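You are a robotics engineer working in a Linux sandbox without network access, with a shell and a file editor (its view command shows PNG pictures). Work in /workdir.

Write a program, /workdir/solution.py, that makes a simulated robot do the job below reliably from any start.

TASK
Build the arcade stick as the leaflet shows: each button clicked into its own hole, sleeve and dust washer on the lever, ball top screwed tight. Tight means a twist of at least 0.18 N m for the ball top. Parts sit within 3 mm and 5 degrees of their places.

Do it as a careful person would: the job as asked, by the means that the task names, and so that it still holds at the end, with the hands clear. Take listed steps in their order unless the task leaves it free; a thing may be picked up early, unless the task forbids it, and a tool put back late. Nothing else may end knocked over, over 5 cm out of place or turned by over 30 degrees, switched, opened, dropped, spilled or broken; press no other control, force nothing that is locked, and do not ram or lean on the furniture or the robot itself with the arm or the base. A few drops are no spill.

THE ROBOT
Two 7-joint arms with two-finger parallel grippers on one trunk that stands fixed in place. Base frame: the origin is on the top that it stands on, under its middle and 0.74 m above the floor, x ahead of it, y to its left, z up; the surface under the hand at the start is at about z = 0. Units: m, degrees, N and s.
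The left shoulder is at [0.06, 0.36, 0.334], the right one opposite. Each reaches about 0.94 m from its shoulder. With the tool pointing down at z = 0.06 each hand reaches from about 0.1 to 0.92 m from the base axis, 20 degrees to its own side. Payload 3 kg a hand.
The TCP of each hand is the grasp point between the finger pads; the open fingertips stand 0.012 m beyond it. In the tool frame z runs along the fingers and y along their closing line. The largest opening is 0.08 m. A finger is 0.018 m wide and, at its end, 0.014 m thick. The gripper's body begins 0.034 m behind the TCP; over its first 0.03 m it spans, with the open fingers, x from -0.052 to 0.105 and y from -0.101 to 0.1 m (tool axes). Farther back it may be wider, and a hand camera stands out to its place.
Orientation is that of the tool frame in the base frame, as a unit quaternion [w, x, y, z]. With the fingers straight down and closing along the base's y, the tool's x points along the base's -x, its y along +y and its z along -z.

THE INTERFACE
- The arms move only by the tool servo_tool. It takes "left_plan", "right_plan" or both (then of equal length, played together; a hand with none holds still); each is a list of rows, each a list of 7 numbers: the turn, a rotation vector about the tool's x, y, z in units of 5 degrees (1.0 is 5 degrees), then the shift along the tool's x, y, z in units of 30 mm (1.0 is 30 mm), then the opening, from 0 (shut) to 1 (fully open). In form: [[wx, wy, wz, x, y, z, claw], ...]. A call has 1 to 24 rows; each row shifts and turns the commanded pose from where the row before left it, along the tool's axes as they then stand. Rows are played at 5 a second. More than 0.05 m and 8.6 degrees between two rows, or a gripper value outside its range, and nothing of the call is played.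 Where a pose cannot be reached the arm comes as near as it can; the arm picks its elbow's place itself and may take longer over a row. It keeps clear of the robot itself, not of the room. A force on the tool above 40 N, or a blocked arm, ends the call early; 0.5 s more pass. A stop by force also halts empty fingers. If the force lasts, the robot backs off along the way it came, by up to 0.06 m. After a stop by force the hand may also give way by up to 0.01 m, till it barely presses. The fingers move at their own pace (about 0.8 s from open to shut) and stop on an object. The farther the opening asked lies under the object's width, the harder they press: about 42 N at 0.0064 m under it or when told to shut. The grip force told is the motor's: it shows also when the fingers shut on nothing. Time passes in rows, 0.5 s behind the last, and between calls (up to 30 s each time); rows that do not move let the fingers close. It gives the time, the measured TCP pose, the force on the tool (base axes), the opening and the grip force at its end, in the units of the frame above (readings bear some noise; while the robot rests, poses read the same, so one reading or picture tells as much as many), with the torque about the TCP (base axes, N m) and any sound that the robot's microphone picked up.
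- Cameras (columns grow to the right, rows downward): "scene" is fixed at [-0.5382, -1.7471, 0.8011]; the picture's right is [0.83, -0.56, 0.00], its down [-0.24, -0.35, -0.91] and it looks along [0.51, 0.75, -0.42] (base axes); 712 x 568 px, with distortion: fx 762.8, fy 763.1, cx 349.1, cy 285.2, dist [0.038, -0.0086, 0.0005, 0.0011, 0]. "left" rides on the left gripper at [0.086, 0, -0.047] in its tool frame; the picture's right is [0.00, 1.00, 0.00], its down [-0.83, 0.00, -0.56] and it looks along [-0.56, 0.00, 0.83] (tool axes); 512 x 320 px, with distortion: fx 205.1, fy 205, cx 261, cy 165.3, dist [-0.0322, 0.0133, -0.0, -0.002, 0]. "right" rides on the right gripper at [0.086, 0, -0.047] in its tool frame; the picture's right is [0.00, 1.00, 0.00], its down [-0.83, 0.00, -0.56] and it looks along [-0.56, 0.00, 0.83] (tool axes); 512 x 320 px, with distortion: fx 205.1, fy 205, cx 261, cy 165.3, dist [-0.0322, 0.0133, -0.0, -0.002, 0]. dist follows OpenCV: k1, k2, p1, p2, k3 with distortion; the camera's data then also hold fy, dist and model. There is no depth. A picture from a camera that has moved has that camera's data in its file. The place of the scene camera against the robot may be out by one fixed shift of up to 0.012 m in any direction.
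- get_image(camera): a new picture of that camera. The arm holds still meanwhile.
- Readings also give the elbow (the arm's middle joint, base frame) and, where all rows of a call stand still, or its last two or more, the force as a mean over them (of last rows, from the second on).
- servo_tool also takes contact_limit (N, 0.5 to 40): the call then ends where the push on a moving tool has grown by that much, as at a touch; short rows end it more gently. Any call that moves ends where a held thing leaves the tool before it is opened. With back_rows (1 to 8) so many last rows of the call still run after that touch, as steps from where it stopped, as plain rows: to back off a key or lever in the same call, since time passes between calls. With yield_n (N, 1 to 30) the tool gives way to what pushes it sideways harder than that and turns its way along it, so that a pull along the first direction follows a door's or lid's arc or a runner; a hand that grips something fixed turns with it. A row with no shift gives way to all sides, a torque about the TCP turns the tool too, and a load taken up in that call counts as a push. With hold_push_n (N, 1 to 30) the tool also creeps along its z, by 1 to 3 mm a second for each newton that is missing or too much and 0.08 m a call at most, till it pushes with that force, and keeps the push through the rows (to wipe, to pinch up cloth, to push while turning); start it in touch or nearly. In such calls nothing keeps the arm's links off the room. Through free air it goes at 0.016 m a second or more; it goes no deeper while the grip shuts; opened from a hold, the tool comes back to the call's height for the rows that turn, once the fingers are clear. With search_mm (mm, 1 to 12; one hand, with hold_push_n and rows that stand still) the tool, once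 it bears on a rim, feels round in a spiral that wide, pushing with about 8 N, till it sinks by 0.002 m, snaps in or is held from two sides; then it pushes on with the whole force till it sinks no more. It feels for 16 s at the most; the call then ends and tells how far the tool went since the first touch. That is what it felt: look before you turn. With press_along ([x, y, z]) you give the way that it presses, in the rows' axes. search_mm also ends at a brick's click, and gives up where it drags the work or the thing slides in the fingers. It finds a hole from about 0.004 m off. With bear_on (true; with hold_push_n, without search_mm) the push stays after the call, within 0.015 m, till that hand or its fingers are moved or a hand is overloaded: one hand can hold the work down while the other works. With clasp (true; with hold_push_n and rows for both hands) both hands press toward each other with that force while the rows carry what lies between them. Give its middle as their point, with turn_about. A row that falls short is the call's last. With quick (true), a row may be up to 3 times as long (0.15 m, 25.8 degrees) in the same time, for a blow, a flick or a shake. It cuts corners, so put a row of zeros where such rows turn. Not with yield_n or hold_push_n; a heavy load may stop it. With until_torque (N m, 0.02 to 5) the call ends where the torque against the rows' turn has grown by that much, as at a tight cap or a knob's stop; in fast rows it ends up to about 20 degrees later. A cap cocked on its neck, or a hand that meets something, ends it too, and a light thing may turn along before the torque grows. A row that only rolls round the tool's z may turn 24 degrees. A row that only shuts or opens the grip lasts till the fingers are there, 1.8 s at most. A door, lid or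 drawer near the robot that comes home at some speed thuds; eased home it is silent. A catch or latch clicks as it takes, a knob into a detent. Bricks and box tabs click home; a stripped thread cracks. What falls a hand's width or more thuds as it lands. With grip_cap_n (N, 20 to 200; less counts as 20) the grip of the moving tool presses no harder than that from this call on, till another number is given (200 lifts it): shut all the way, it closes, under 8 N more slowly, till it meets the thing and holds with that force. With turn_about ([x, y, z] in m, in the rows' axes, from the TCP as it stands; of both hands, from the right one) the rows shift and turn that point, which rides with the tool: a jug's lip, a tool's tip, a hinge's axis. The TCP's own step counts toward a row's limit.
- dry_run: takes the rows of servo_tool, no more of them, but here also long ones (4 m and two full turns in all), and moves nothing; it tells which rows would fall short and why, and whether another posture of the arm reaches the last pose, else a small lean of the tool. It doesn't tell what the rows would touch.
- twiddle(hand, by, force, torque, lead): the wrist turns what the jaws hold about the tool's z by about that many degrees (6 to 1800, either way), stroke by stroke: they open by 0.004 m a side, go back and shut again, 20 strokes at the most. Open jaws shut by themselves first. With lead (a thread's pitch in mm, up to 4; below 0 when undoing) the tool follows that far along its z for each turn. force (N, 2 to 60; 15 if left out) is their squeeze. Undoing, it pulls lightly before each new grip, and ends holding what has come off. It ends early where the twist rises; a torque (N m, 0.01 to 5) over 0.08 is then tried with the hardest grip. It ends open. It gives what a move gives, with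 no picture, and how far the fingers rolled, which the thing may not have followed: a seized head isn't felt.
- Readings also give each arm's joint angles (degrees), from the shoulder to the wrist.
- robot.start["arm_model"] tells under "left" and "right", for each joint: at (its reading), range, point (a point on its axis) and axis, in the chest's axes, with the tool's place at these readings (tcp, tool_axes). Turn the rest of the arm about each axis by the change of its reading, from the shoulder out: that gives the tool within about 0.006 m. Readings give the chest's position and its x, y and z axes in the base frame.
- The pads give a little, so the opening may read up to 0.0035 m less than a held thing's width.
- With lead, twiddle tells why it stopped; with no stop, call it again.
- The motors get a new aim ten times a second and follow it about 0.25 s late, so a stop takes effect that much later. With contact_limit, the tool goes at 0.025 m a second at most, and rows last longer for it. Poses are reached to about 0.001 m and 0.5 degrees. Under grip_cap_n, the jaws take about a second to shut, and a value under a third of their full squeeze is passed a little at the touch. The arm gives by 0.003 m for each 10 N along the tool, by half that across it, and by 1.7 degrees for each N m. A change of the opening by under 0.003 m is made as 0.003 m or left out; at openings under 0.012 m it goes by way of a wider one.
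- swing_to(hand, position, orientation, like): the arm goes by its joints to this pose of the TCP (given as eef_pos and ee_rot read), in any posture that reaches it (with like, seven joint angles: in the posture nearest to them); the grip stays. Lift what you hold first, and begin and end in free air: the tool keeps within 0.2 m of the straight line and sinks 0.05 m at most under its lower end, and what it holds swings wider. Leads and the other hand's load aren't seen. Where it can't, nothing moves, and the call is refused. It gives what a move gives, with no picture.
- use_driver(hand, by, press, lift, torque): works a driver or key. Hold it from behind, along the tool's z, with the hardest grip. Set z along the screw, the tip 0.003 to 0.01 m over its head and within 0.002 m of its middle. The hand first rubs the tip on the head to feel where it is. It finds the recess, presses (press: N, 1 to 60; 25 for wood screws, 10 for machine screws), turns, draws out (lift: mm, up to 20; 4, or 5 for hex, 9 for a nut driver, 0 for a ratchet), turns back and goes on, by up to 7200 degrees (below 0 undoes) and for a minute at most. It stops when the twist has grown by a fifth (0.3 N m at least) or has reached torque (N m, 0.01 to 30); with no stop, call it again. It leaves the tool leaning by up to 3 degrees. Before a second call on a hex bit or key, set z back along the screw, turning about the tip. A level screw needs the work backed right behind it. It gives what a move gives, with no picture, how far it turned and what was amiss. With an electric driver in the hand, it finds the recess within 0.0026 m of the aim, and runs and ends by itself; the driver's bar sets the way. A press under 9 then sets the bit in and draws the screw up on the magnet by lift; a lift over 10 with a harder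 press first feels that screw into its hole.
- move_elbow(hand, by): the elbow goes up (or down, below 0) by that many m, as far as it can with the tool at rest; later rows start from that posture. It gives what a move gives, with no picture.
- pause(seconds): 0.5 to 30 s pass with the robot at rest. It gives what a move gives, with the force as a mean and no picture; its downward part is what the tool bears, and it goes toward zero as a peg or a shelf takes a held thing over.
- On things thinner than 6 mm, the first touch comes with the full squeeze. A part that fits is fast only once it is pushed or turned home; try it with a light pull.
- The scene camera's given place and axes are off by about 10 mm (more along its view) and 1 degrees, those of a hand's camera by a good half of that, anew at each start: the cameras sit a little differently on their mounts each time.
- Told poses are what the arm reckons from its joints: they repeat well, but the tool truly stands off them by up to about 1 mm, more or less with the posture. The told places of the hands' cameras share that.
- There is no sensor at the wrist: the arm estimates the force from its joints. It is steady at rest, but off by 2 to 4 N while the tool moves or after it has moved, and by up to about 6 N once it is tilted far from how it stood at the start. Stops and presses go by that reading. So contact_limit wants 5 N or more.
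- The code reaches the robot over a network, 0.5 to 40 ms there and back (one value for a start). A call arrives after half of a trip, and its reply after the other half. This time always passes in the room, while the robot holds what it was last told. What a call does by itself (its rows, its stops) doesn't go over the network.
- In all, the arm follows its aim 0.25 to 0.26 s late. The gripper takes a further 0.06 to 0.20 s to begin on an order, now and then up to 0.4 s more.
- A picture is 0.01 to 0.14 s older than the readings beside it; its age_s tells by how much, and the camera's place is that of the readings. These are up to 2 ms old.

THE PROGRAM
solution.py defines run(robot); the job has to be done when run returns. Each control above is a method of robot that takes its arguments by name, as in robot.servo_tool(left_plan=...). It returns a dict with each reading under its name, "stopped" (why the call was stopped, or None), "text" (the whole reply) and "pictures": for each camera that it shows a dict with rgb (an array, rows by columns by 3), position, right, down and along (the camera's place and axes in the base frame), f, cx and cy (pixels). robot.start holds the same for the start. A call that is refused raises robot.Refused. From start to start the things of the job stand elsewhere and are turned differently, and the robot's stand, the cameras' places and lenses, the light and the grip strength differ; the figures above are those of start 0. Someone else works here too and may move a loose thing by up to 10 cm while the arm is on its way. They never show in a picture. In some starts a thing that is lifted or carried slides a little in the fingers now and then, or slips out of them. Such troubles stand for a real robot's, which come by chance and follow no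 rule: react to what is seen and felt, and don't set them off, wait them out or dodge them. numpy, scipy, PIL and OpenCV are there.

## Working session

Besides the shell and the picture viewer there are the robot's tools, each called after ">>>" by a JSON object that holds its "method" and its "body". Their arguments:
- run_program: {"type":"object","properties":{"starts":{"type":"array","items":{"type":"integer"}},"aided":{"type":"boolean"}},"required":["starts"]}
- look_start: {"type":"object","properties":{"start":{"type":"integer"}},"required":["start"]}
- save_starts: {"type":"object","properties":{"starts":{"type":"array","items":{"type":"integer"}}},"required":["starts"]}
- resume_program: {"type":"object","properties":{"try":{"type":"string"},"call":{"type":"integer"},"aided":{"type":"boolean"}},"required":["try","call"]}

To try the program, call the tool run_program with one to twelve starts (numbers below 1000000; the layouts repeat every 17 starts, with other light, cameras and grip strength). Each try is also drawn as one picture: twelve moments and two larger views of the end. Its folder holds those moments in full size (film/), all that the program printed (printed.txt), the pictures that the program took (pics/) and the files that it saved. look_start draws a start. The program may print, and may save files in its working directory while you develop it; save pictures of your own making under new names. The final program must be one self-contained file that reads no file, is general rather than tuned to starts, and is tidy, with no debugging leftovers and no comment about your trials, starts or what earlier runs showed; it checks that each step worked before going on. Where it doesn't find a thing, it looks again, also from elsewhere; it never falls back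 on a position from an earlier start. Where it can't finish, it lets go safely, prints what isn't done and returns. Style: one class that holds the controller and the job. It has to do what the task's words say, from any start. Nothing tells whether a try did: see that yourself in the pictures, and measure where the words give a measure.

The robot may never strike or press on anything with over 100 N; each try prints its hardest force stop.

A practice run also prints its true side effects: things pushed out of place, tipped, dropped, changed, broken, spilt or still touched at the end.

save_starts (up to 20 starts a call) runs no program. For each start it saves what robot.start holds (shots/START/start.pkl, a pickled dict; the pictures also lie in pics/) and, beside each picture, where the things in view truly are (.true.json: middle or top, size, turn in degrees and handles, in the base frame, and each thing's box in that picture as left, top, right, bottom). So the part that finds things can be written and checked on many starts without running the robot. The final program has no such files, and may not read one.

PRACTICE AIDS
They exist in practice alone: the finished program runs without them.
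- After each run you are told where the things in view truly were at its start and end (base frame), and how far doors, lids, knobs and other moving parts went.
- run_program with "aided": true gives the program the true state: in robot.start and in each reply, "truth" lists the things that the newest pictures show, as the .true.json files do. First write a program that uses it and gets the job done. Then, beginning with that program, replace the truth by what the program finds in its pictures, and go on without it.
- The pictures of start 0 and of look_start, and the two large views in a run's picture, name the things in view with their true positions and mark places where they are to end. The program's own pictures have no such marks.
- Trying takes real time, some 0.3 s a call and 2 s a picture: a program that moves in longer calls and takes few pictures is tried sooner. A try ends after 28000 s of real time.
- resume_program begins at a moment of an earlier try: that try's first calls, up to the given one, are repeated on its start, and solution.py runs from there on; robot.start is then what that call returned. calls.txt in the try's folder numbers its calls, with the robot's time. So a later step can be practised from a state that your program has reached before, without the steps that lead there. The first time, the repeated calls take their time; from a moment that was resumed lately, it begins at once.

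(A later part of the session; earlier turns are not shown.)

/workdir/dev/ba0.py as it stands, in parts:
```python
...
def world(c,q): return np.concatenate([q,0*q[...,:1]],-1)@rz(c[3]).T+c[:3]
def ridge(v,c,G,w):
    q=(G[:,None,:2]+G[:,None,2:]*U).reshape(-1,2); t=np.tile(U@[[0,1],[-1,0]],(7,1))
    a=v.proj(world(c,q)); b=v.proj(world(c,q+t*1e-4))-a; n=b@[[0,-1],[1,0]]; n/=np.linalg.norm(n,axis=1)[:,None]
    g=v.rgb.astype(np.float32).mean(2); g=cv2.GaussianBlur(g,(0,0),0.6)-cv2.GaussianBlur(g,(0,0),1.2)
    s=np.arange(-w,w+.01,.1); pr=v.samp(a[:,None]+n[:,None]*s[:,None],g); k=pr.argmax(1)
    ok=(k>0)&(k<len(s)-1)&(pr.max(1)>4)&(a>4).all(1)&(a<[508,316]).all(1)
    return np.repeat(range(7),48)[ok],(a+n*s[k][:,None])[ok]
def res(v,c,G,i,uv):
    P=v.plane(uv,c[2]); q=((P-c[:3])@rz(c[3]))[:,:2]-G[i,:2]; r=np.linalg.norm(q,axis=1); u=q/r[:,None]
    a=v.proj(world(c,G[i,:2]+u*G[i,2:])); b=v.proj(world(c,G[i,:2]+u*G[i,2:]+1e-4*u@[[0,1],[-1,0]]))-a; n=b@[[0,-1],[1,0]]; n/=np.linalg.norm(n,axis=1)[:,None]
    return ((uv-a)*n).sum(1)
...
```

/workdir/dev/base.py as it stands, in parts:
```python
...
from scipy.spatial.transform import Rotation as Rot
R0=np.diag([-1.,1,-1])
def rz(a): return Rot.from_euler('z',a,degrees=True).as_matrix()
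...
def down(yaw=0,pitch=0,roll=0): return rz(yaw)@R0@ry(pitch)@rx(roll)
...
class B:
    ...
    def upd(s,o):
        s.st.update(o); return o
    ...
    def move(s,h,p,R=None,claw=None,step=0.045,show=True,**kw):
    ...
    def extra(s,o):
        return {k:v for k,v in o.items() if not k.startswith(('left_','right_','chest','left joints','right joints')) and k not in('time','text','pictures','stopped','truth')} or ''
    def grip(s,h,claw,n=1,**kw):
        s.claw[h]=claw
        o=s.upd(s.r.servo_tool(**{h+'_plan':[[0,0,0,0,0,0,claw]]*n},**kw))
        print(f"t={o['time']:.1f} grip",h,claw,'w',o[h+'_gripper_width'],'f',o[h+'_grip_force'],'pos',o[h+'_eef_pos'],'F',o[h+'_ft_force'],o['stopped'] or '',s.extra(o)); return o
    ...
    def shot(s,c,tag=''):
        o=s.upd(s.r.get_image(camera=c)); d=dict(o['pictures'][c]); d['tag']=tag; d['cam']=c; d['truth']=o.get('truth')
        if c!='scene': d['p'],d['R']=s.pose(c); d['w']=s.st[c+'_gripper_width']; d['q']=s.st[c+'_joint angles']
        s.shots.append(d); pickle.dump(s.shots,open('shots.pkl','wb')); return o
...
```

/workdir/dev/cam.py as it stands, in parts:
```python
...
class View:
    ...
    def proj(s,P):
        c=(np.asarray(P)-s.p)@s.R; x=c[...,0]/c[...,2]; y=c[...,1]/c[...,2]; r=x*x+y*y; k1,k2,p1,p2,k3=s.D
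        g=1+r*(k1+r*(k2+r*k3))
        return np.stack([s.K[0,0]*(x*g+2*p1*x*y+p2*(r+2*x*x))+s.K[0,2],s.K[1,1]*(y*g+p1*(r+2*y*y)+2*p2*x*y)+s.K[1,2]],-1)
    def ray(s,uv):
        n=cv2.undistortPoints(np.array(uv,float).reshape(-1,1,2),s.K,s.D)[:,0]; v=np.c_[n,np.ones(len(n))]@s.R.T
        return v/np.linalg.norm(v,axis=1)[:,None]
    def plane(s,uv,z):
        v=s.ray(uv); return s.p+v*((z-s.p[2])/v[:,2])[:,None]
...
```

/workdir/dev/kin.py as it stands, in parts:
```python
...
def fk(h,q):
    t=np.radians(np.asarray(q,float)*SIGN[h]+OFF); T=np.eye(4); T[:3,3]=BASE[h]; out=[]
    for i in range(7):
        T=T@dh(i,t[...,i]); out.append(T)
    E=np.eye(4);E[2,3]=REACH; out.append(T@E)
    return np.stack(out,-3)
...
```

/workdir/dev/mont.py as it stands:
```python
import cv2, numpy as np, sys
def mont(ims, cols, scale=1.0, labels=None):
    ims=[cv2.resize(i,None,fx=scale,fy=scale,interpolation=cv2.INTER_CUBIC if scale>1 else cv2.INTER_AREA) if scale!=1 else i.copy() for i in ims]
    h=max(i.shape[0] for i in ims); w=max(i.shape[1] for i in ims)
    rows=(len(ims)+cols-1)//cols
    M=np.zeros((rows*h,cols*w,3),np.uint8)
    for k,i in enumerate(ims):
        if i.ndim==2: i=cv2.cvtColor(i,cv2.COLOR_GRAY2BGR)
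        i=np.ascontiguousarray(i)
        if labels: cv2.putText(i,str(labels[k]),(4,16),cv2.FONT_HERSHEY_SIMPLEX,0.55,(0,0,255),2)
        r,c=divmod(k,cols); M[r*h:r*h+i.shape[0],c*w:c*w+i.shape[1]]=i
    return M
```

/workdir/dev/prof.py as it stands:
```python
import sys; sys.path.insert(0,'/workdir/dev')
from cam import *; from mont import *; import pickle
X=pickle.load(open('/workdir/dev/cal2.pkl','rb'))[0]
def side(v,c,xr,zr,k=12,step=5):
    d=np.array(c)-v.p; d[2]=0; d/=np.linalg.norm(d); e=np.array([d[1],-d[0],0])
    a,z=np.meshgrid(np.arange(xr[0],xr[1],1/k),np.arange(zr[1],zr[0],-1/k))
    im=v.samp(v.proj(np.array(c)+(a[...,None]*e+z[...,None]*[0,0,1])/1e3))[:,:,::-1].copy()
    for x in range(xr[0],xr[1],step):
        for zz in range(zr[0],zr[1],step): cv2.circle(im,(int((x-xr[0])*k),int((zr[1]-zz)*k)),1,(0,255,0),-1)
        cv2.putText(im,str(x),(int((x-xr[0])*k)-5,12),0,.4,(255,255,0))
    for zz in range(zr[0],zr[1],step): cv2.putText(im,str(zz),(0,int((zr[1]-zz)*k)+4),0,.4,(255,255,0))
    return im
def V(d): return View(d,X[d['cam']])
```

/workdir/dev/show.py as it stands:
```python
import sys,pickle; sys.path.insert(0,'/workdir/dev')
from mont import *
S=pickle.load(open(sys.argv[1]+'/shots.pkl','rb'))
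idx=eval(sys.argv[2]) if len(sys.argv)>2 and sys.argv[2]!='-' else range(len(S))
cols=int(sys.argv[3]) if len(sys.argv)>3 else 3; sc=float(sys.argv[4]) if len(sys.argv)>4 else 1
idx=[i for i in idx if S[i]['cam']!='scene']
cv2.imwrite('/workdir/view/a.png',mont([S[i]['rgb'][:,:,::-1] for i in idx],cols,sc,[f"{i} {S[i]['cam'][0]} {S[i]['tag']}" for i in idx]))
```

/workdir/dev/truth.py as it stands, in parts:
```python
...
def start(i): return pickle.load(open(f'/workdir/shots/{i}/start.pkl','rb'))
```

View /workdir/view/a.png

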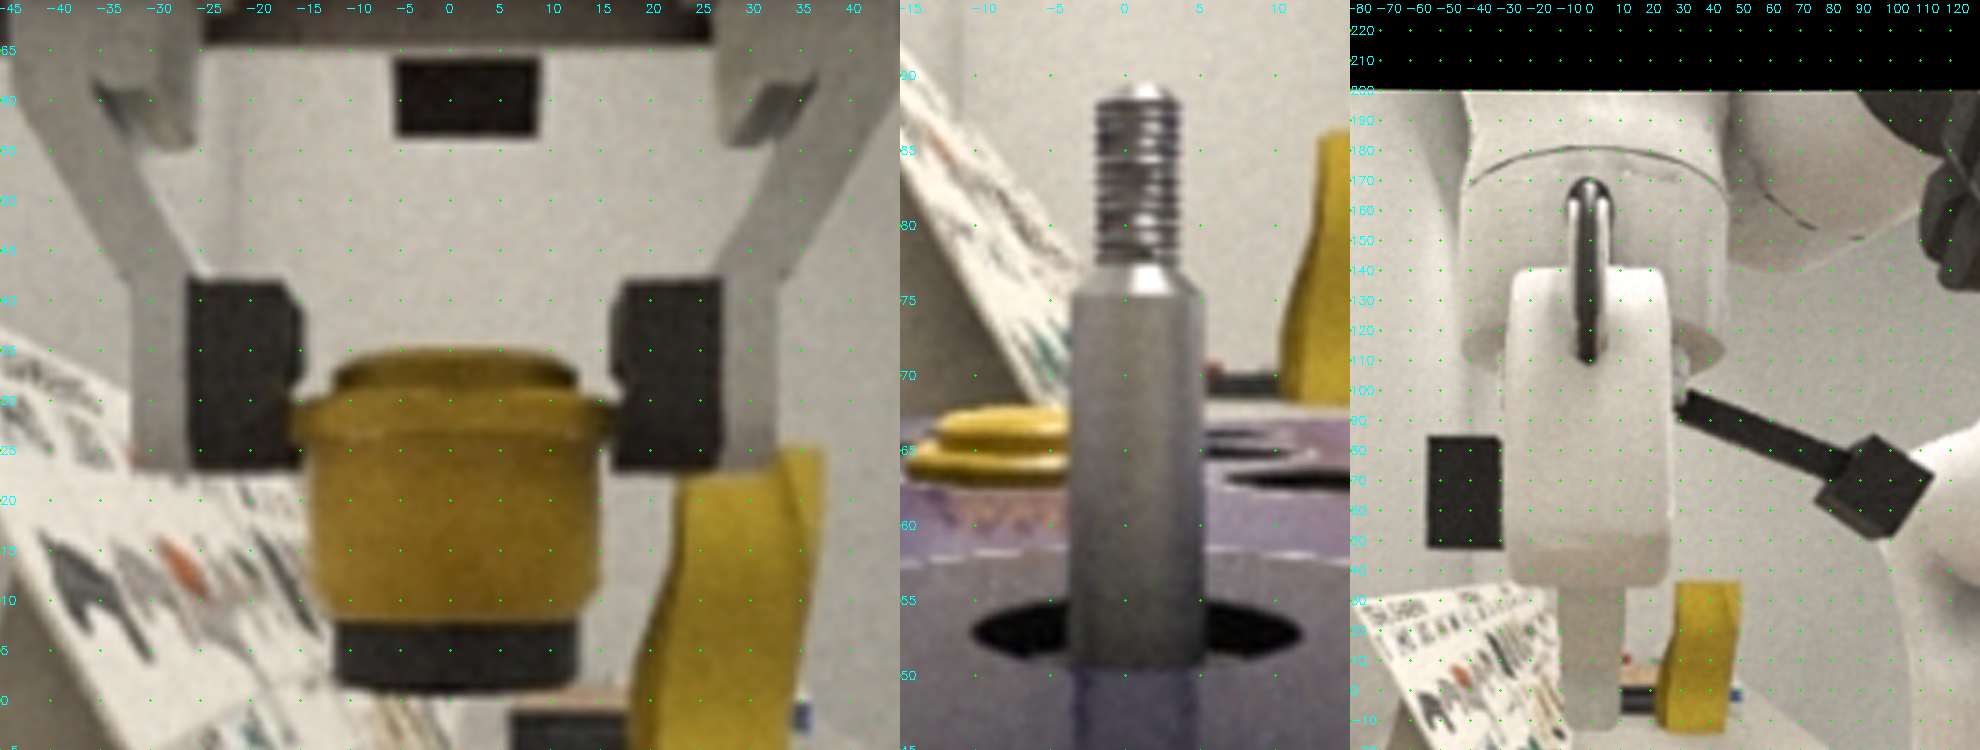

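```bash
cd /workdir
python3 - <<'E'
s=open('/workdir/dev/base.py').read()
s=s.replace("R0=np.diag","_log=open('log.txt','w')\nimport builtins\ndef print(*a): builtins.print(*a,file=_log,flush=True)\nR0=np.diag",1).replace("'left joints','right joints'","'left joints','right joints','stop'")
open('/workdir/dev/base.py','w').write(s)
E
cat > dev/e4.py <<'E'
def run(robot):
    np.set_printoptions(suppress=True,linewidth=200)
    b=B(robot); t0=time.time(); h='left'
    C=np.array([.3496,-.1468,0]); at=lambda u,v,z: C+rz(-87)@np.array([u,v,z])/1e3
    def tr(tag,n): print(tag,[{k:v for k,v in t.items() if k!='box'} for t in b.shot(h,tag)['truth'] if n in t['name']])
    def sink(n,mm,rows=1):
        for k in range(n):
            o=b.upd(robot.servo_tool(**{h+'_plan':[[0,0,0,0,0,mm/30/rows,b.claw[h]]]*rows})); print('  ',o[h+'_eef_pos'],o[h+'_ft_force'],o[h+'_gripper_width'],o['stopped'] or '',b.extra(o))
            if o[h+'_ft_force'][2]>6 or o['stopped']: break
    b.move(h,[0.4,0.05,0.36],down(0)); R=down(-90)
    b.move(h,[0.354,0.024,0.1],R,0.4); b.move(h,[0.354,0.024,0.06],R); tr('pre','sleeve')
    b.move(h,[0.354,0.024,0.028],R,step=.01); b.grip(h,0); tr('shut','sleeve')
    b.move(h,[0.354,0.024,0.135],R); b.move(h,at(-78,8,135),R); b.move(h,at(-78,8,120),R,step=.005); tr('over','sleeve')
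    sink(13,4,3); tr('on','sleeve'); b.grip(h,0.4); b.move(h,at(-78,8,120),R); tr('rel','sleeve')
    b.move(h,[0.281,0.086,0.12],R,0.75); R=down(0); b.move(h,[0.281,0.086,0.1],R); b.move(h,[0.281,0.086,0.05],R); tr('pre','washer')
    b.move(h,[0.281,0.086,0.0275],R,step=.005); b.grip(h,0); tr('shut','washer')
    b.move(h,[0.281,0.086,0.05],R,step=.005); b.move(h,[0.281,0.086,0.12],R); b.move(h,at(-78,8,120),R); b.move(h,at(-78,8,98),R,step=.005); tr('over','washer')
    sink(8,4,3); tr('on','washer'); b.grip(h,0.7); b.move(h,at(-78,8,120),R); tr('rel','washer')
    R=down(-45)
    b.move(h,[0.3,0.1,0.12],R,0.75); b.move(h,[0.234,0.168,0.06],R); tr('pre','ball')
    b.move(h,[0.234,0.168,0.021],R,step=.01); b.grip(h,0); tr('shut','ball')
    b.move(h,[0.25,0.14,0.06],R); b.move(h,[0.3,0.05,0.13],R); b.move(h,at(-78,8,130),R); b.move(h,at(-78,8,113),R,step=.005); tr('over','ball')
    sink(10,1.5,2); tr('on','ball')
    for k in range(5):
        t=time.time(); o=b.upd(robot.twiddle(hand=h,by=1800,force=15,torque=0.25,lead=1.0)); print(time.time()-t,o['time'],o[h+'_eef_pos'],o[h+'_ee_rot'],o[h+'_gripper_width'],o[h+'_ft_force'],o['stopped'],b.extra(o)); tr('tw','ball')
        if 'no stop' not in o['text'] and k>1: break
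    b.move(h,at(-78,8,160),None,1); tr('end','a')
    print('real',time.time()-t0)
E
cat dev/base.py dev/kin.py dev/e4.py > solution.py
```

```text
(no output)
```

>>> {"method": "run_program", "body": {"starts": [2], "aided": true}}

```text
start 2: the program ran to its end; ended at 142 s after 75 calls; force stops 0; side effects: none; picture: runs/007_start2/film.png
truly, at the start (base frame, m): arcade stick case middle [0.35, -0.147, 0.044], turned -87.0 degrees; shaft sleeve middle [0.354, 0.024, 0.015], turned -176.0 degrees; dust washer middle [0.281, 0.086, 0.023], turned 89.0 degrees; orange arcade button middle [0.167, -0.045, 0.017], turned -52.0 degrees; pink arcade button middle [0.344, -0.341, 0.017], turned -83.0 degrees; white arcade button middle [0.2, -0.241, 0.017], turned 173.0 degrees; teal arcade button middle [0.215, -0.295, 0.017], turned 77.0 degrees; blue arcade button middle [0.25, -0.409, 0.017], turned -58.0 degrees; yellow arcade button middle [0.435, -0.336, 0.017], turned 170.0 degrees; ball top middle [0.234, 0.168, 0.017], turned 137.0 degrees; arcade stick leaflet middle [0.606, -0.164, 0.133], turned -83.0 degrees; gamepad leaflet middle [0.469, -0.66, 0.133], turned -90.0 degrees; peg block middle [0.281, 0.086, 0.014], turned -91.0 degrees; blue plug middle [0.414, 0.209, 0.006], turned 90.0 degrees; blue plug middle [0.414, 0.264, 0.006], turned 90.0 degrees; blue lead middle [0.294, 0.236, 0.003]
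truly, at the end (base frame, m): arcade stick case middle [0.375, -0.162, 0.044], turned -87.0 degrees; shaft sleeve middle [0.31, -0.082, 0.061], turned -84.0 degrees; dust washer middle [0.302, -0.084, 0.053], turned 72.0 degrees; orange arcade button middle [0.167, -0.045, 0.017], turned -52.0 degrees; pink arcade button middle [0.344, -0.341, 0.017], turned -83.0 degrees; white arcade button middle [0.2, -0.241, 0.017], turned 173.0 degrees; teal arcade button middle [0.215, -0.295, 0.017], turned 77.0 degrees; blue arcade button middle [0.25, -0.409, 0.017], turned -58.0 degrees; yellow arcade button middle [0.435, -0.336, 0.017], turned 170.0 degrees; ball top middle [0.371, 0.04, 0.017], turned -24.0 degrees; peg block middle [0.281, 0.087, 0.014], turned -91.0 degrees; arcade stick leaflet middle [0.606, -0.164, 0.133], turned -83.0 degrees; gamepad leaflet middle [0.469, -0.66, 0.133], turned -90.0 degrees; blue plug middle [0.414, 0.209, 0.006], turned 90.0 degrees; blue lead middle [0.294, 0.236, 0.003]; blue plug middle [0.414, 0.264, 0.006], turned 90.0 degrees
```

```bash
cd /workdir && grep -v -E -- '->|^   ' runs/007_start2/log.txt | sed "s/'size': [^]]*], //g; s/'name': //g" | cut -c1-360 | head -32; python3 -c "
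import pickle
for i,s in enumerate(pickle.load(open('runs/007_start2/shots.pkl','rb'))[:8]): print(i,s['tag'],[t['centre'] for t in s['truth'] if 'case' in t['name']])"; head -7 runs/007_start2/log.txt | cut -c1-150; python3 dev/show.py runs/007_start2 '[0,1,2,5,6,7,10,11,12]' 3 1.0
```

```text
pre [{'shaft sleeve', 'centre': [0.354, 0.024, 0.015], 'yaw': -176.0, 'tilt': 0, 'foot_top_z': [0.0, 0.03]}]
t=7.4 grip left 0 w 0.0132 f 36.6 pos [0.3538, 0.0239, 0.0278] F [-0.7, 0.4, 1.4]  
shut [{'shaft sleeve', 'centre': [0.354, 0.024, 0.015], 'yaw': -176.0, 'tilt': 0, 'foot_top_z': [0.0, 0.03]}]
over [{'shaft sleeve', 'centre': [0.354, -0.068, 0.107], 'yaw': -176.0, 'tilt': 0, 'foot_top_z': [0.092, 0.122]}]
on [{'shaft sleeve', 'centre': [0.354, -0.068, 0.067], 'yaw': -176.0, 'tilt': 0, 'foot_top_z': [0.052, 0.082]}]
t=25.6 grip left 0.4 w 0.0322 f 0.1 pos [0.3545, -0.0682, 0.0797] F [-1.4, -1.0, 0.1]  
rel [{'shaft sleeve', 'centre': [0.354, -0.068, 0.067], 'yaw': -176.0, 'tilt': 0, 'foot_top_z': [0.052, 0.082]}]
pre [{'dust washer', 'centre': [0.281, 0.086, 0.023], 'yaw': 89.0, 'tilt': 0, 'foot_top_z': [0.022, 0.024]}]
t=34.6 grip left 0 w 0.0369 f 37.1 pos [0.2813, 0.0859, 0.0271] F [-1.8, -1.3, 0.5]  
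shut [{'dust washer', 'centre': [0.281, 0.086, 0.023], 'yaw': 89.0, 'tilt': 0, 'foot_top_z': [0.022, 0.024]}]
over [{'dust washer', 'centre': [0.353, -0.068, 0.094], 'yaw': 89.0, 'tilt': 0, 'foot_top_z': [0.093, 0.095]}]
on [{'dust washer', 'centre': [0.354, -0.069, 0.083], 'yaw': 89.0, 'tilt': 1, 'foot_top_z': [0.082, 0.084]}]
t=46.1 grip left 0.7 w 0.0558 f 0.0 pos [0.3543, -0.0683, 0.0865] F [-0.2, -0.4, 2.3]  
rel [{'dust washer', 'centre': [0.354, -0.068, 0.053], 'yaw': 89.0, 'tilt': 0, 'foot_top_z': [0.052, 0.054]}]
pre [{'ball top', 'centre': [0.234, 0.168, 0.017], 'yaw': 137.0, 'tilt': 0, 'foot_top_z': [0.0, 0.034]}]
t=55.2 grip left 0 w 0.0335 f 37.2 pos [0.234, 0.167, 0.0214] F [0.5, -0.2, 1.0]  
shut [{'ball top', 'centre': [0.233, 0.168, 0.017], 'yaw': 137.0, 'tilt': 0, 'foot_top_z': [0.0, 0.034]}]
over [{'ball top', 'centre': [0.354, -0.068, 0.109], 'yaw': 137.0, 'tilt': 0, 'foot_top_z': [0.092, 0.126]}]
on [{'ball top', 'centre': [0.353, -0.068, 0.099], 'yaw': 137.0, 'tilt': 0, 'foot_top_z': [0.082, 0.116]}]
63.46499180793762 137.3 [0.3539, -0.0697, 0.0992] [0.005, 0.465, 0.885, 0.003] 0.0 [-0.1, -0.8, 0.7] the grip shut on nothing {'fingers rolled': 910.0, 'strokes': 6}
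tw [{'ball top', 'centre': [0.371, 0.04, 0.017], 'yaw': -24.0, 'tilt': 160, 'foot_top_z': [-0.007, 0.041]}]
1.5863826274871826 139.4 [0.3538, -0.0697, 0.0992] [0.005, 0.465, 0.885, 0.003] 0.0 [-0.1, -0.8, 0.7] the jaws are shut, and hold nothing {'fingers rolled': 0.0, 'strokes': 0}
tw [{'ball top', 'centre': [0.371, 0.04, 0.017], 'yaw': -24.0, 'tilt': 160, 'foot_top_z': [-0.007, 0.041]}]
1.6102943420410156 141.4 [0.3539, -0.0697, 0.0992] [0.005, 0.465, 0.885, 0.003] 0.0 [-0.2, -0.7, 0.6] the jaws are shut, and hold nothing {'fingers rolled': 0.0, 'strokes': 0}
tw [{'ball top', 'centre': [0.371, 0.04, 0.017], 'yaw': -24.0, 'tilt': 160, 'foot_top_z': [-0.007, 0.041]}]
end [{'arcade stick case', 'centre': [0.375, -0.162, 0.044], 'yaw': -87.0, 'tilt': 0, 'foot_top_z': [0.0, 0.088]}, {'shaft sleeve', 'centre': [0.31, -0.082, 0.061], 'yaw': -84.0, 'tilt': 90, 'foot_top_z': [0.051, 0.071]}, {'dust washer', 'centre': [0.302, -0.084, 0.053], 'yaw': 72.0, 'tilt': 0, 'foot_top_z': [0.052, 0.054]}, {'orange arcade button', 'centre'
real 140.57607555389404
0 pre [[0.375, -0.162, 0.044]]
1 shut [[0.375, -0.162, 0.044]]
2 over [[0.375, -0.162, 0.044]]
3 on [[0.375, -0.162, 0.044]]
4 rel [[0.375, -0.162, 0.044]]
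5 pre [[0.375, -0.162, 0.044]]
6 shut [[0.375, -0.162, 0.044]]
7 over [[0.375, -0.162, 0.044]]
t=1.3 left -> [0.4  0.05 0.36] err mm [-0.4  0.4 -0.2] deg [-0.11 -0.11  0.11] F [0.7, -1.6, -1.2] w 0.08  
t=4.2 left -> [0.354 0.024 0.1  ] err mm [0.  0.7 0.1] deg [ 0.16  0.32 -0.16] F [-0.9, 0.6, 0.5] w 0.032  
t=4.9 left -> [0.354 0.024 0.06 ] err mm [-0.3 -0.3  0. ] deg [ 0.   -0.49 -0.  ] F [0.3, 0.7, 1.2] w 0.032  
pre [{'name': 'shaft sleeve', 'centre': [0.354, 0.024, 0.015], 'size': [0.014, 0.014, 0.03], 'yaw': -176.0, 'tilt': 0, 'foot_top_z': [0.0, 0.03]}]
t=6.2 left -> [0.354 0.024 0.028] err mm [-0.1 -0.2  0. ] deg [-0.24  0.08 -0.  ] F [-0.9, 0.3, 1.4] w 0.032  
t=7.4 grip left 0 w 0.0132 f 36.6 pos [0.3538, 0.0239, 0.0278] F [-0.7, 0.4, 1.4]  
shut [{'name': 'shaft sleeve', 'centre': [0.354, 0.024, 0.015], 'size': [0.014, 0.014, 0.03], 'yaw': -176.0, 'tilt': 0, 'foot_top_z': [0.0, 0.03]}]
```

View /workdir/view/a.png

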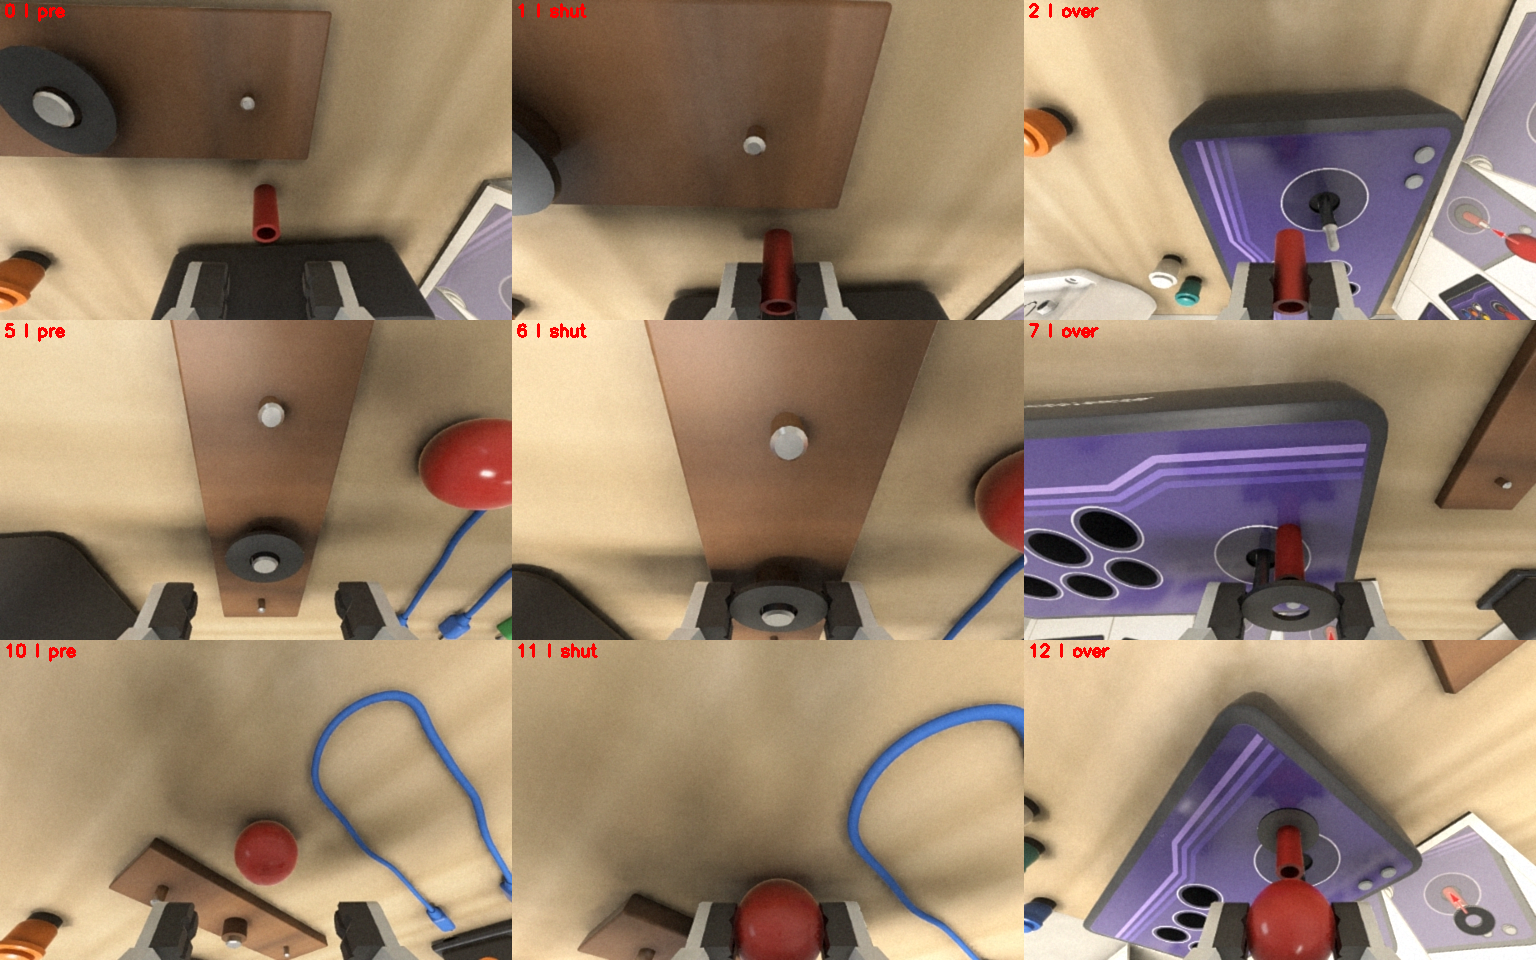

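```bash
cd /workdir
cat > dev/sph.py <<'E'
import numpy as np
LINK=[(0,0,0,-.11,.062),(0,0,0,-.17,.062),(0,0,-.03,0,.06),(0,0,-.075,0,.06),(0,0,-.035,-.06,.055),
(1,0,0,.03,.06),(1,0,0,.075,.06),(1,0,-.06,.035,.055),(1,0,-.12,0,.06),(1,0,-.17,0,.06),
(2,0,0,-.1,.06),(2,0.01,0.01,-.06,.055),(2,.045,.03,-.03,.055),(2,.08,.06,0,.055),(2,.08,.02,0,.055),
(3,0,0,.02,.055),(3,0,0,.06,.055),(3,-.04,.03,.03,.055),(3,-.08,.095,0,.06),(3,-.08,.06,0,.055),
(4,0,0,-.22,.06),(4,0,.04,-.17,.05),(4,0,.075,-.13,.035),(4,0,.085,-.09,.035),(4,0,.09,-.05,.035),(4,0,.04,0,.052),(4,0,.08,0,.052),
(5,0,0,0,.052),(5,.044,0,0,.05),(5,.088,-.01,0,.05),(5,.088,.035,0,.052),
(6,0,0,.07,.048),(6,.02,.04,.083,.025),(6,.04,.02,.083,.025),(6,.04,.06,.085,.02),(6,.06,.04,.085,.02)]
E
python3 -c "
import sys; sys.path.insert(0,'dev')
from prof import *; from kin import *; from sph import *; from truth import *
np.set_printoptions(suppress=True,precision=3,linewidth=200)
S4=pickle.load(open('runs/004_start2/shots.pkl','rb'));S5=pickle.load(open('runs/005_start2/shots.pkl','rb'))
loc=lambda P:(P-[.606,-.164,0])@rz(7)
print(loc(V(S5[0]).plane(np.array([[467,208]])/1.25,.265)),loc(V(S5[2]).plane(np.array([[1807-1280,222]])/1.25,.265)),loc(V(S5[2]).plane(np.array([[1713-1280,97]])/1.25,0)),loc(V(S4[0]).plane(np.array([[229,316],[445,287]])/1.25,0)))
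ims=[]
for i in (10,11,13,1):
    s=start(i); v=View(s['pictures']['scene']); im=v.rgb[:,:,::-1].copy()
    for h in ('left','right'):
        T=fk(h,s[h+'_joint angles'])
        for k,x,y,z,r in LINK:
            c=np.array([x,y,z])
            if k==6: c=rz(-135)@c
            P=T[k,:3,:3]@c+T[k,:3,3]; dd=(P-v.p)@v.R[:,2]
            if dd>.1: cv2.circle(im,tuple(np.clip(v.proj(P),-9999,9999).astype(int).tolist()),int(r*v.K[0,0]/dd),(0,0,255) if h=='right' else (255,0,0),1)
    for z in np.arange(0,.5,.05):
        for x in (-.1,-.05,0,.05): cv2.circle(im,tuple(v.proj([x,0,z]).astype(int).tolist()),2,(0,255,0),-1)
    for x in np.arange(-.15,.11,.05):
        for y in (-.1,0,.1): cv2.circle(im,tuple(v.proj([.06+x,-.36+y,0]).astype(int).tolist()),2,(0,200,255),-1)
    ims.append(im)
cv2.imwrite('view/a.png',mont(ims,2,1.25))
"
```

```text
[[ 0.063 -0.229  0.265]] [[ 0.108 -0.299  0.265]] [[-0.084 -0.25   0.   ]] [[-0.091 -0.214  0.   ]
 [-0.091  0.214  0.   ]]
```

View /workdir/view/a.png

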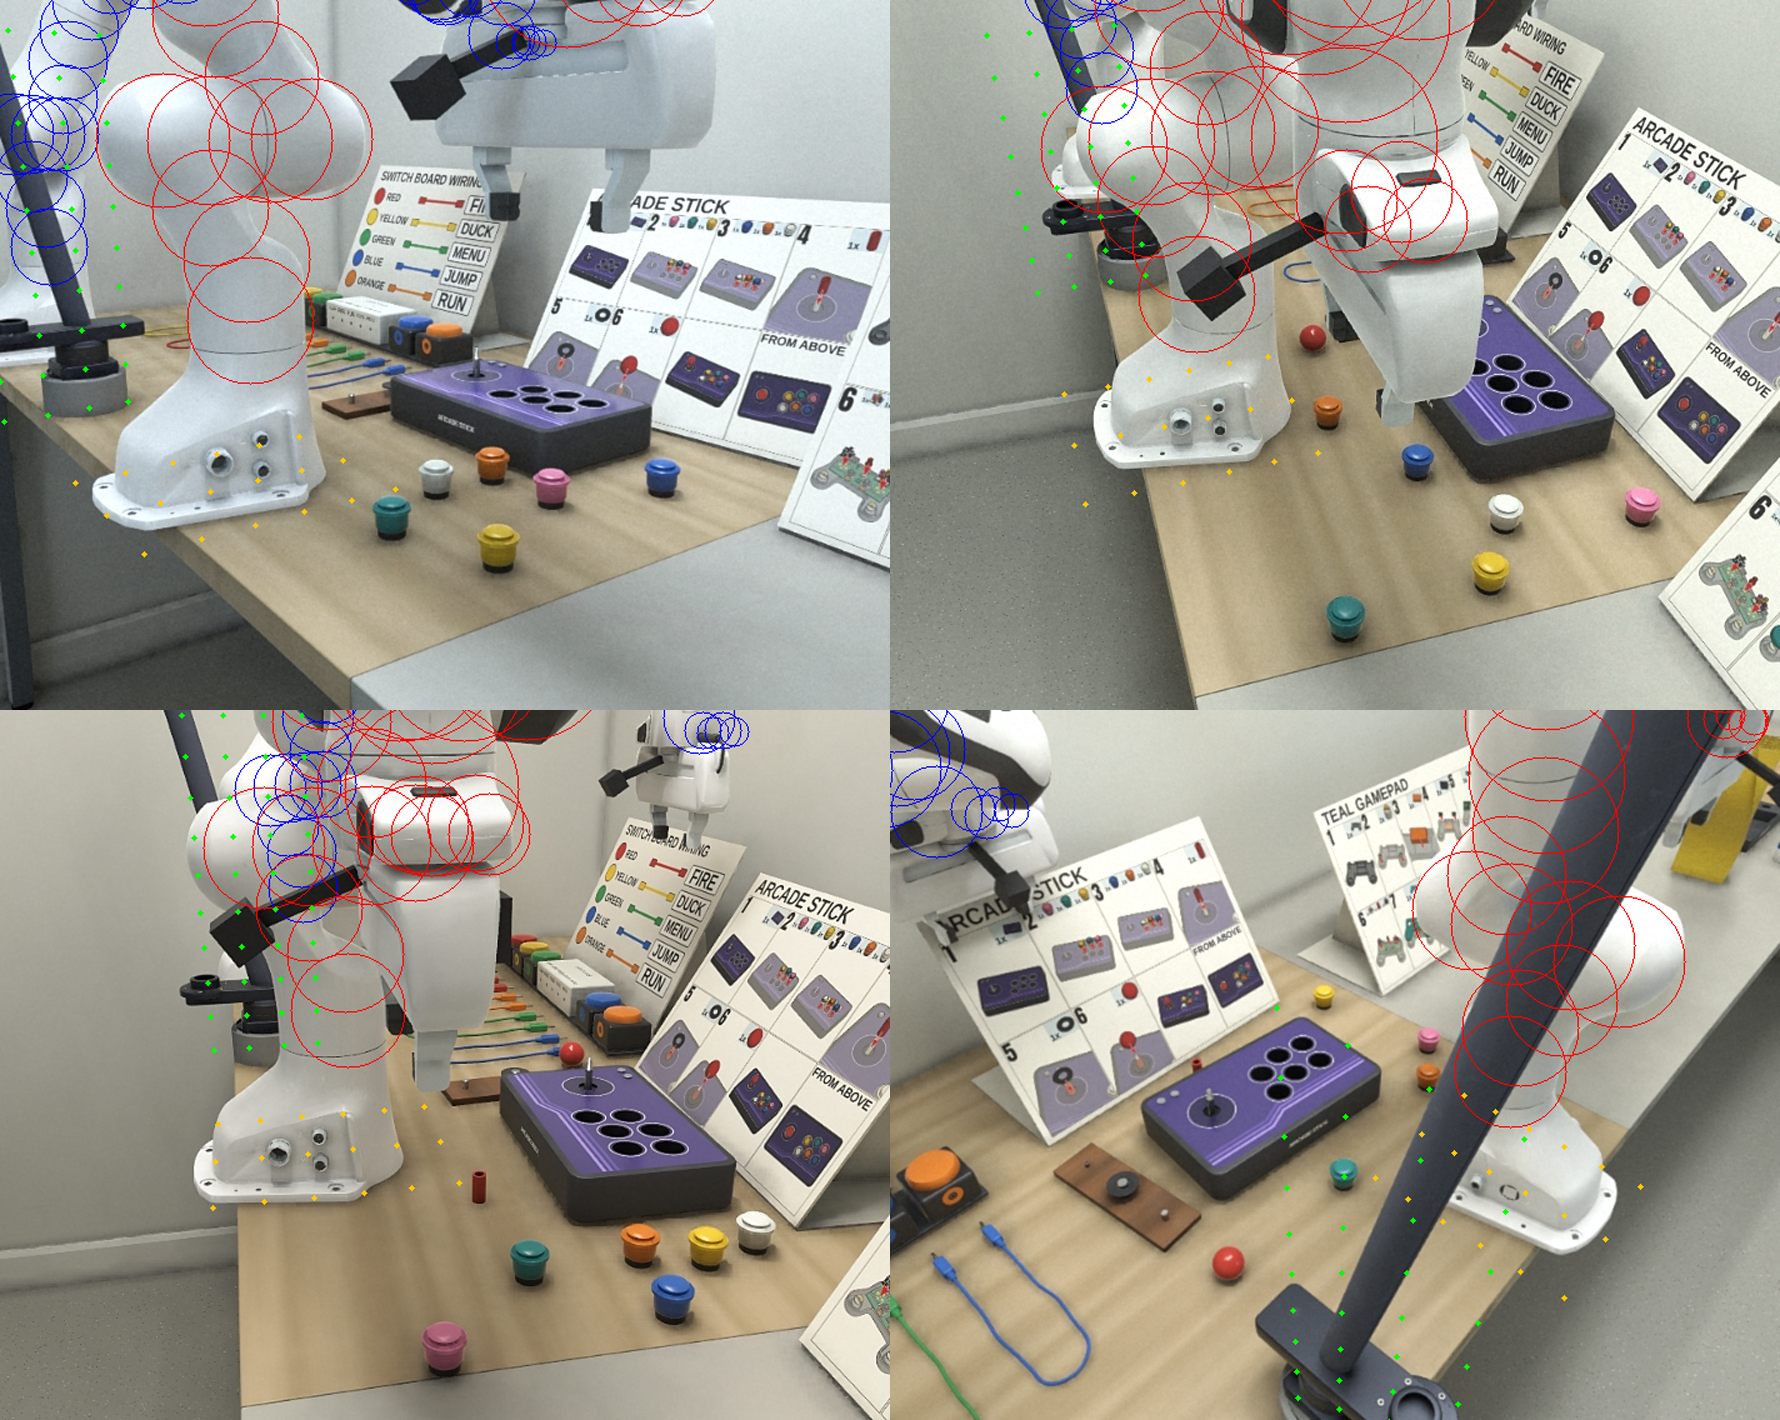

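```bash
cd /workdir
sed -n '1,22p' dev/ba0.py | grep -v "^S=" > dev/rid.py
python3 -c "
import sys; sys.path.insert(0,'dev')
from rid import *; from prof import *
G=np.array([[-78,8,29.7],[12,20,18.1],[52,34,18.1],[93,31,18.1],[6,-22,18.1],[46,-8,18.1],[87,-11,18.1]])/1e3
S=pickle.load(open('runs/007_start2/shots.pkl','rb'))
for k in (2,7,12):
    v=V(S[k]); c=np.array([.375,-.162,.0524,-87])
    for w in (3,1.5):
        i,uv=ridge(v,c,G,w); c=least_squares(lambda c:res(v,c,G,i,uv),c,loss='cauchy',f_scale=.3,x_scale=[1e-3]*3+[.3]).x
    print(len(i),c*[1e3,1e3,1e3,1],world(c,G[0,:2])*1e3)
S5=pickle.load(open('runs/005_start2/shots.pkl','rb'))
for k,uv in ((0,[467,208]),(2,[527,222]),(2,[433,97]),(0,[407,100])):
    v=V(S5[k]); d=v.ray(np.array([uv])/1.25)[0]@rz(7); o=(v.p-[.606,-.164,0])@rz(7); print((o+d*(-.21-o[1])/d[1])*1e3)
"
```

```text
Traceback (most recent call last):
  File "<string>", line 3, in <module>
    from rid import *; from prof import *
    ^^^^^^^^^^^^^^^^^
  File "/workdir/dev/rid.py", line 20, in <module>
    for k,d in enumerate(S):
                         ^
NameError: name 'S' is not defined
```

```bash
cd /workdir && sed -i '19,$d' dev/rid.py && python3 -c "
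import sys; sys.path.insert(0,'dev')
from rid import *; from prof import *
G=np.array([[-78,8,29.7],[12,20,18.1],[52,34,18.1],[93,31,18.1],[6,-22,18.1],[46,-8,18.1],[87,-11,18.1]])/1e3
S=pickle.load(open('runs/007_start2/shots.pkl','rb'))
for k in (2,7,12):
    v=V(S[k]); c=np.array([.375,-.162,.0524,-87])
    for w in (3,1.5):
        i,uv=ridge(v,c,G,w); c=least_squares(lambda c:res(v,c,G,i,uv),c,loss='cauchy',f_scale=.3,x_scale=[1e-3]*3+[.3]).x
    print(len(i),c*[1e3,1e3,1e3,1],world(c,G[0,:2])*1e3)
S5=pickle.load(open('runs/005_start2/shots.pkl','rb'))
for k,uv in ((0,[467,208]),(2,[527,222]),(2,[433,97]),(0,[407,100])):
    v=V(S5[k]); d=v.ray(np.array([uv])/1.25)[0]@rz(7); o=(v.p-[.606,-.164,0])@rz(7); print((o+d*(-.21-o[1])/d[1])*1e3,(o+d*(.21-o[1])/d[1])*1e3)
"
```

```text
101 [ 374.57 -162.71   53.24  -86.82] [378.23 -84.39  53.24]
241 [ 375.54 -162.57   53.2   -86.97] [379.41 -84.26  53.2 ]
185 [ 375.44 -162.77   52.6   -87.04] [379.41 -84.46  52.6 ]
[  55.39 -210.    266.54] [-112.41  210.    301.35]
[  54.72 -210.    267.96] [-199.9   210.    281.99]
[ -96.45 -210.     21.2 ] [-222.79  210.    244.64]
[ -82.59 -210.    -36.19] [-166.7   210.    182.24]
```

```bash
cd /workdir && python3 - <<'E'
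s=open('/workdir/dev/e4.py').read()
s=s.replace("C=np.array([.3496,-.1468,0])","C=np.array([.3749,-.1622,0])")
s=s.replace("sink(13,4,3)","sink(14,4,3)").replace("sink(8,4,3)","sink(11,3,3)")
s=s.replace("    for k in range(5):\n","""    def rep(tag,o): print(tag,o['time'],o[h+'_eef_pos'],o[h+'_gripper_width'],o[h+'_ft_force'],o[h+'_ft_torque'],o[h+'_joint angles'],o['stopped'],b.extra(o))
    rep('search',b.upd(robot.servo_tool(left_plan=[[0,0,0,0,0,0,0]]*3,hold_push_n=5))); tr('s','ball')
    rep('turn',b.upd(robot.servo_tool(left_plan=[[0,0,4,0,0,0,0]]*9,hold_push_n=5))); tr('t','ball')
    rep('pull',b.upd(robot.servo_tool(left_plan=[[0,0,0,0,0,-1/30,0]]*4))); tr('p','ball')
    rep('back',b.upd(robot.servo_tool(left_plan=[[0,0,0,0,0,1/30,0]]*3))); tr('p','ball')
    for k in range(3):\n""")
open('/workdir/dev/e4.py','w').write(s)
E
cat dev/base.py dev/kin.py dev/e4.py > solution.py
```

```text
(no output)
```

>>> {"method": "run_program", "body": {"starts": [2], "aided": true}}

```text
start 2: the program ran to its end; ended at 263 s after 89 calls; force stops 0; side effects: none; picture: runs/008_start2/film.png
truly, at the start (base frame, m): arcade stick case middle [0.35, -0.147, 0.044], turned -87.0 degrees; shaft sleeve middle [0.354, 0.024, 0.015], turned -176.0 degrees; dust washer middle [0.281, 0.086, 0.023], turned 89.0 degrees; orange arcade button middle [0.167, -0.045, 0.017], turned -52.0 degrees; pink arcade button middle [0.344, -0.341, 0.017], turned -83.0 degrees; white arcade button middle [0.2, -0.241, 0.017], turned 173.0 degrees; teal arcade button middle [0.215, -0.295, 0.017], turned 77.0 degrees; blue arcade button middle [0.25, -0.409, 0.017], turned -58.0 degrees; yellow arcade button middle [0.435, -0.336, 0.017], turned 170.0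 degrees; ball top middle [0.234, 0.168, 0.017], turned 137.0 degrees; arcade stick leaflet middle [0.606, -0.164, 0.133], turned -83.0 degrees; gamepad leaflet middle [0.469, -0.66, 0.133], turned -90.0 degrees; peg block middle [0.281, 0.086, 0.014], turned -91.0 degrees; blue plug middle [0.414, 0.209, 0.006], turned 90.0 degrees; blue plug middle [0.414, 0.264, 0.006], turned 90.0 degrees; blue lead middle [0.294, 0.236, 0.003]
truly, at the end (base frame, m): arcade stick case middle [0.35, -0.147, 0.044], turned -87.0 degrees; shaft sleeve middle [0.367, -0.087, 0.067], turned -13.0 degrees; dust washer middle [0.367, -0.087, 0.053], turned 52.0 degrees; orange arcade button middle [0.167, -0.045, 0.017], turned -52.0 degrees; pink arcade button middle [0.344, -0.341, 0.017], turned -83.0 degrees; white arcade button middle [0.2, -0.241, 0.017], turned 173.0 degrees; teal arcade button middle [0.215, -0.295, 0.017], turned 77.0 degrees; blue arcade button middle [0.25, -0.409, 0.017], turned -58.0 degrees; yellow arcade button middle [0.435, -0.336, 0.017], turned 170.0 degrees; ball top middle [0.455, -0.294, 0.017], turned 21.0 degrees; arcade stick leaflet middle [0.606, -0.164, 0.133], turned -83.0 degrees; peg block middle [0.281, 0.086, 0.014], turned -91.0 degrees; gamepad leaflet middle [0.469, -0.66, 0.133], turned -90.0 degrees; blue plug middle [0.414, 0.209, 0.006], turned 90.0 degrees; blue lead middle [0.294, 0.236, 0.003]; blue plug middle [0.414, 0.264, 0.006], turned 90.0 degrees
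```

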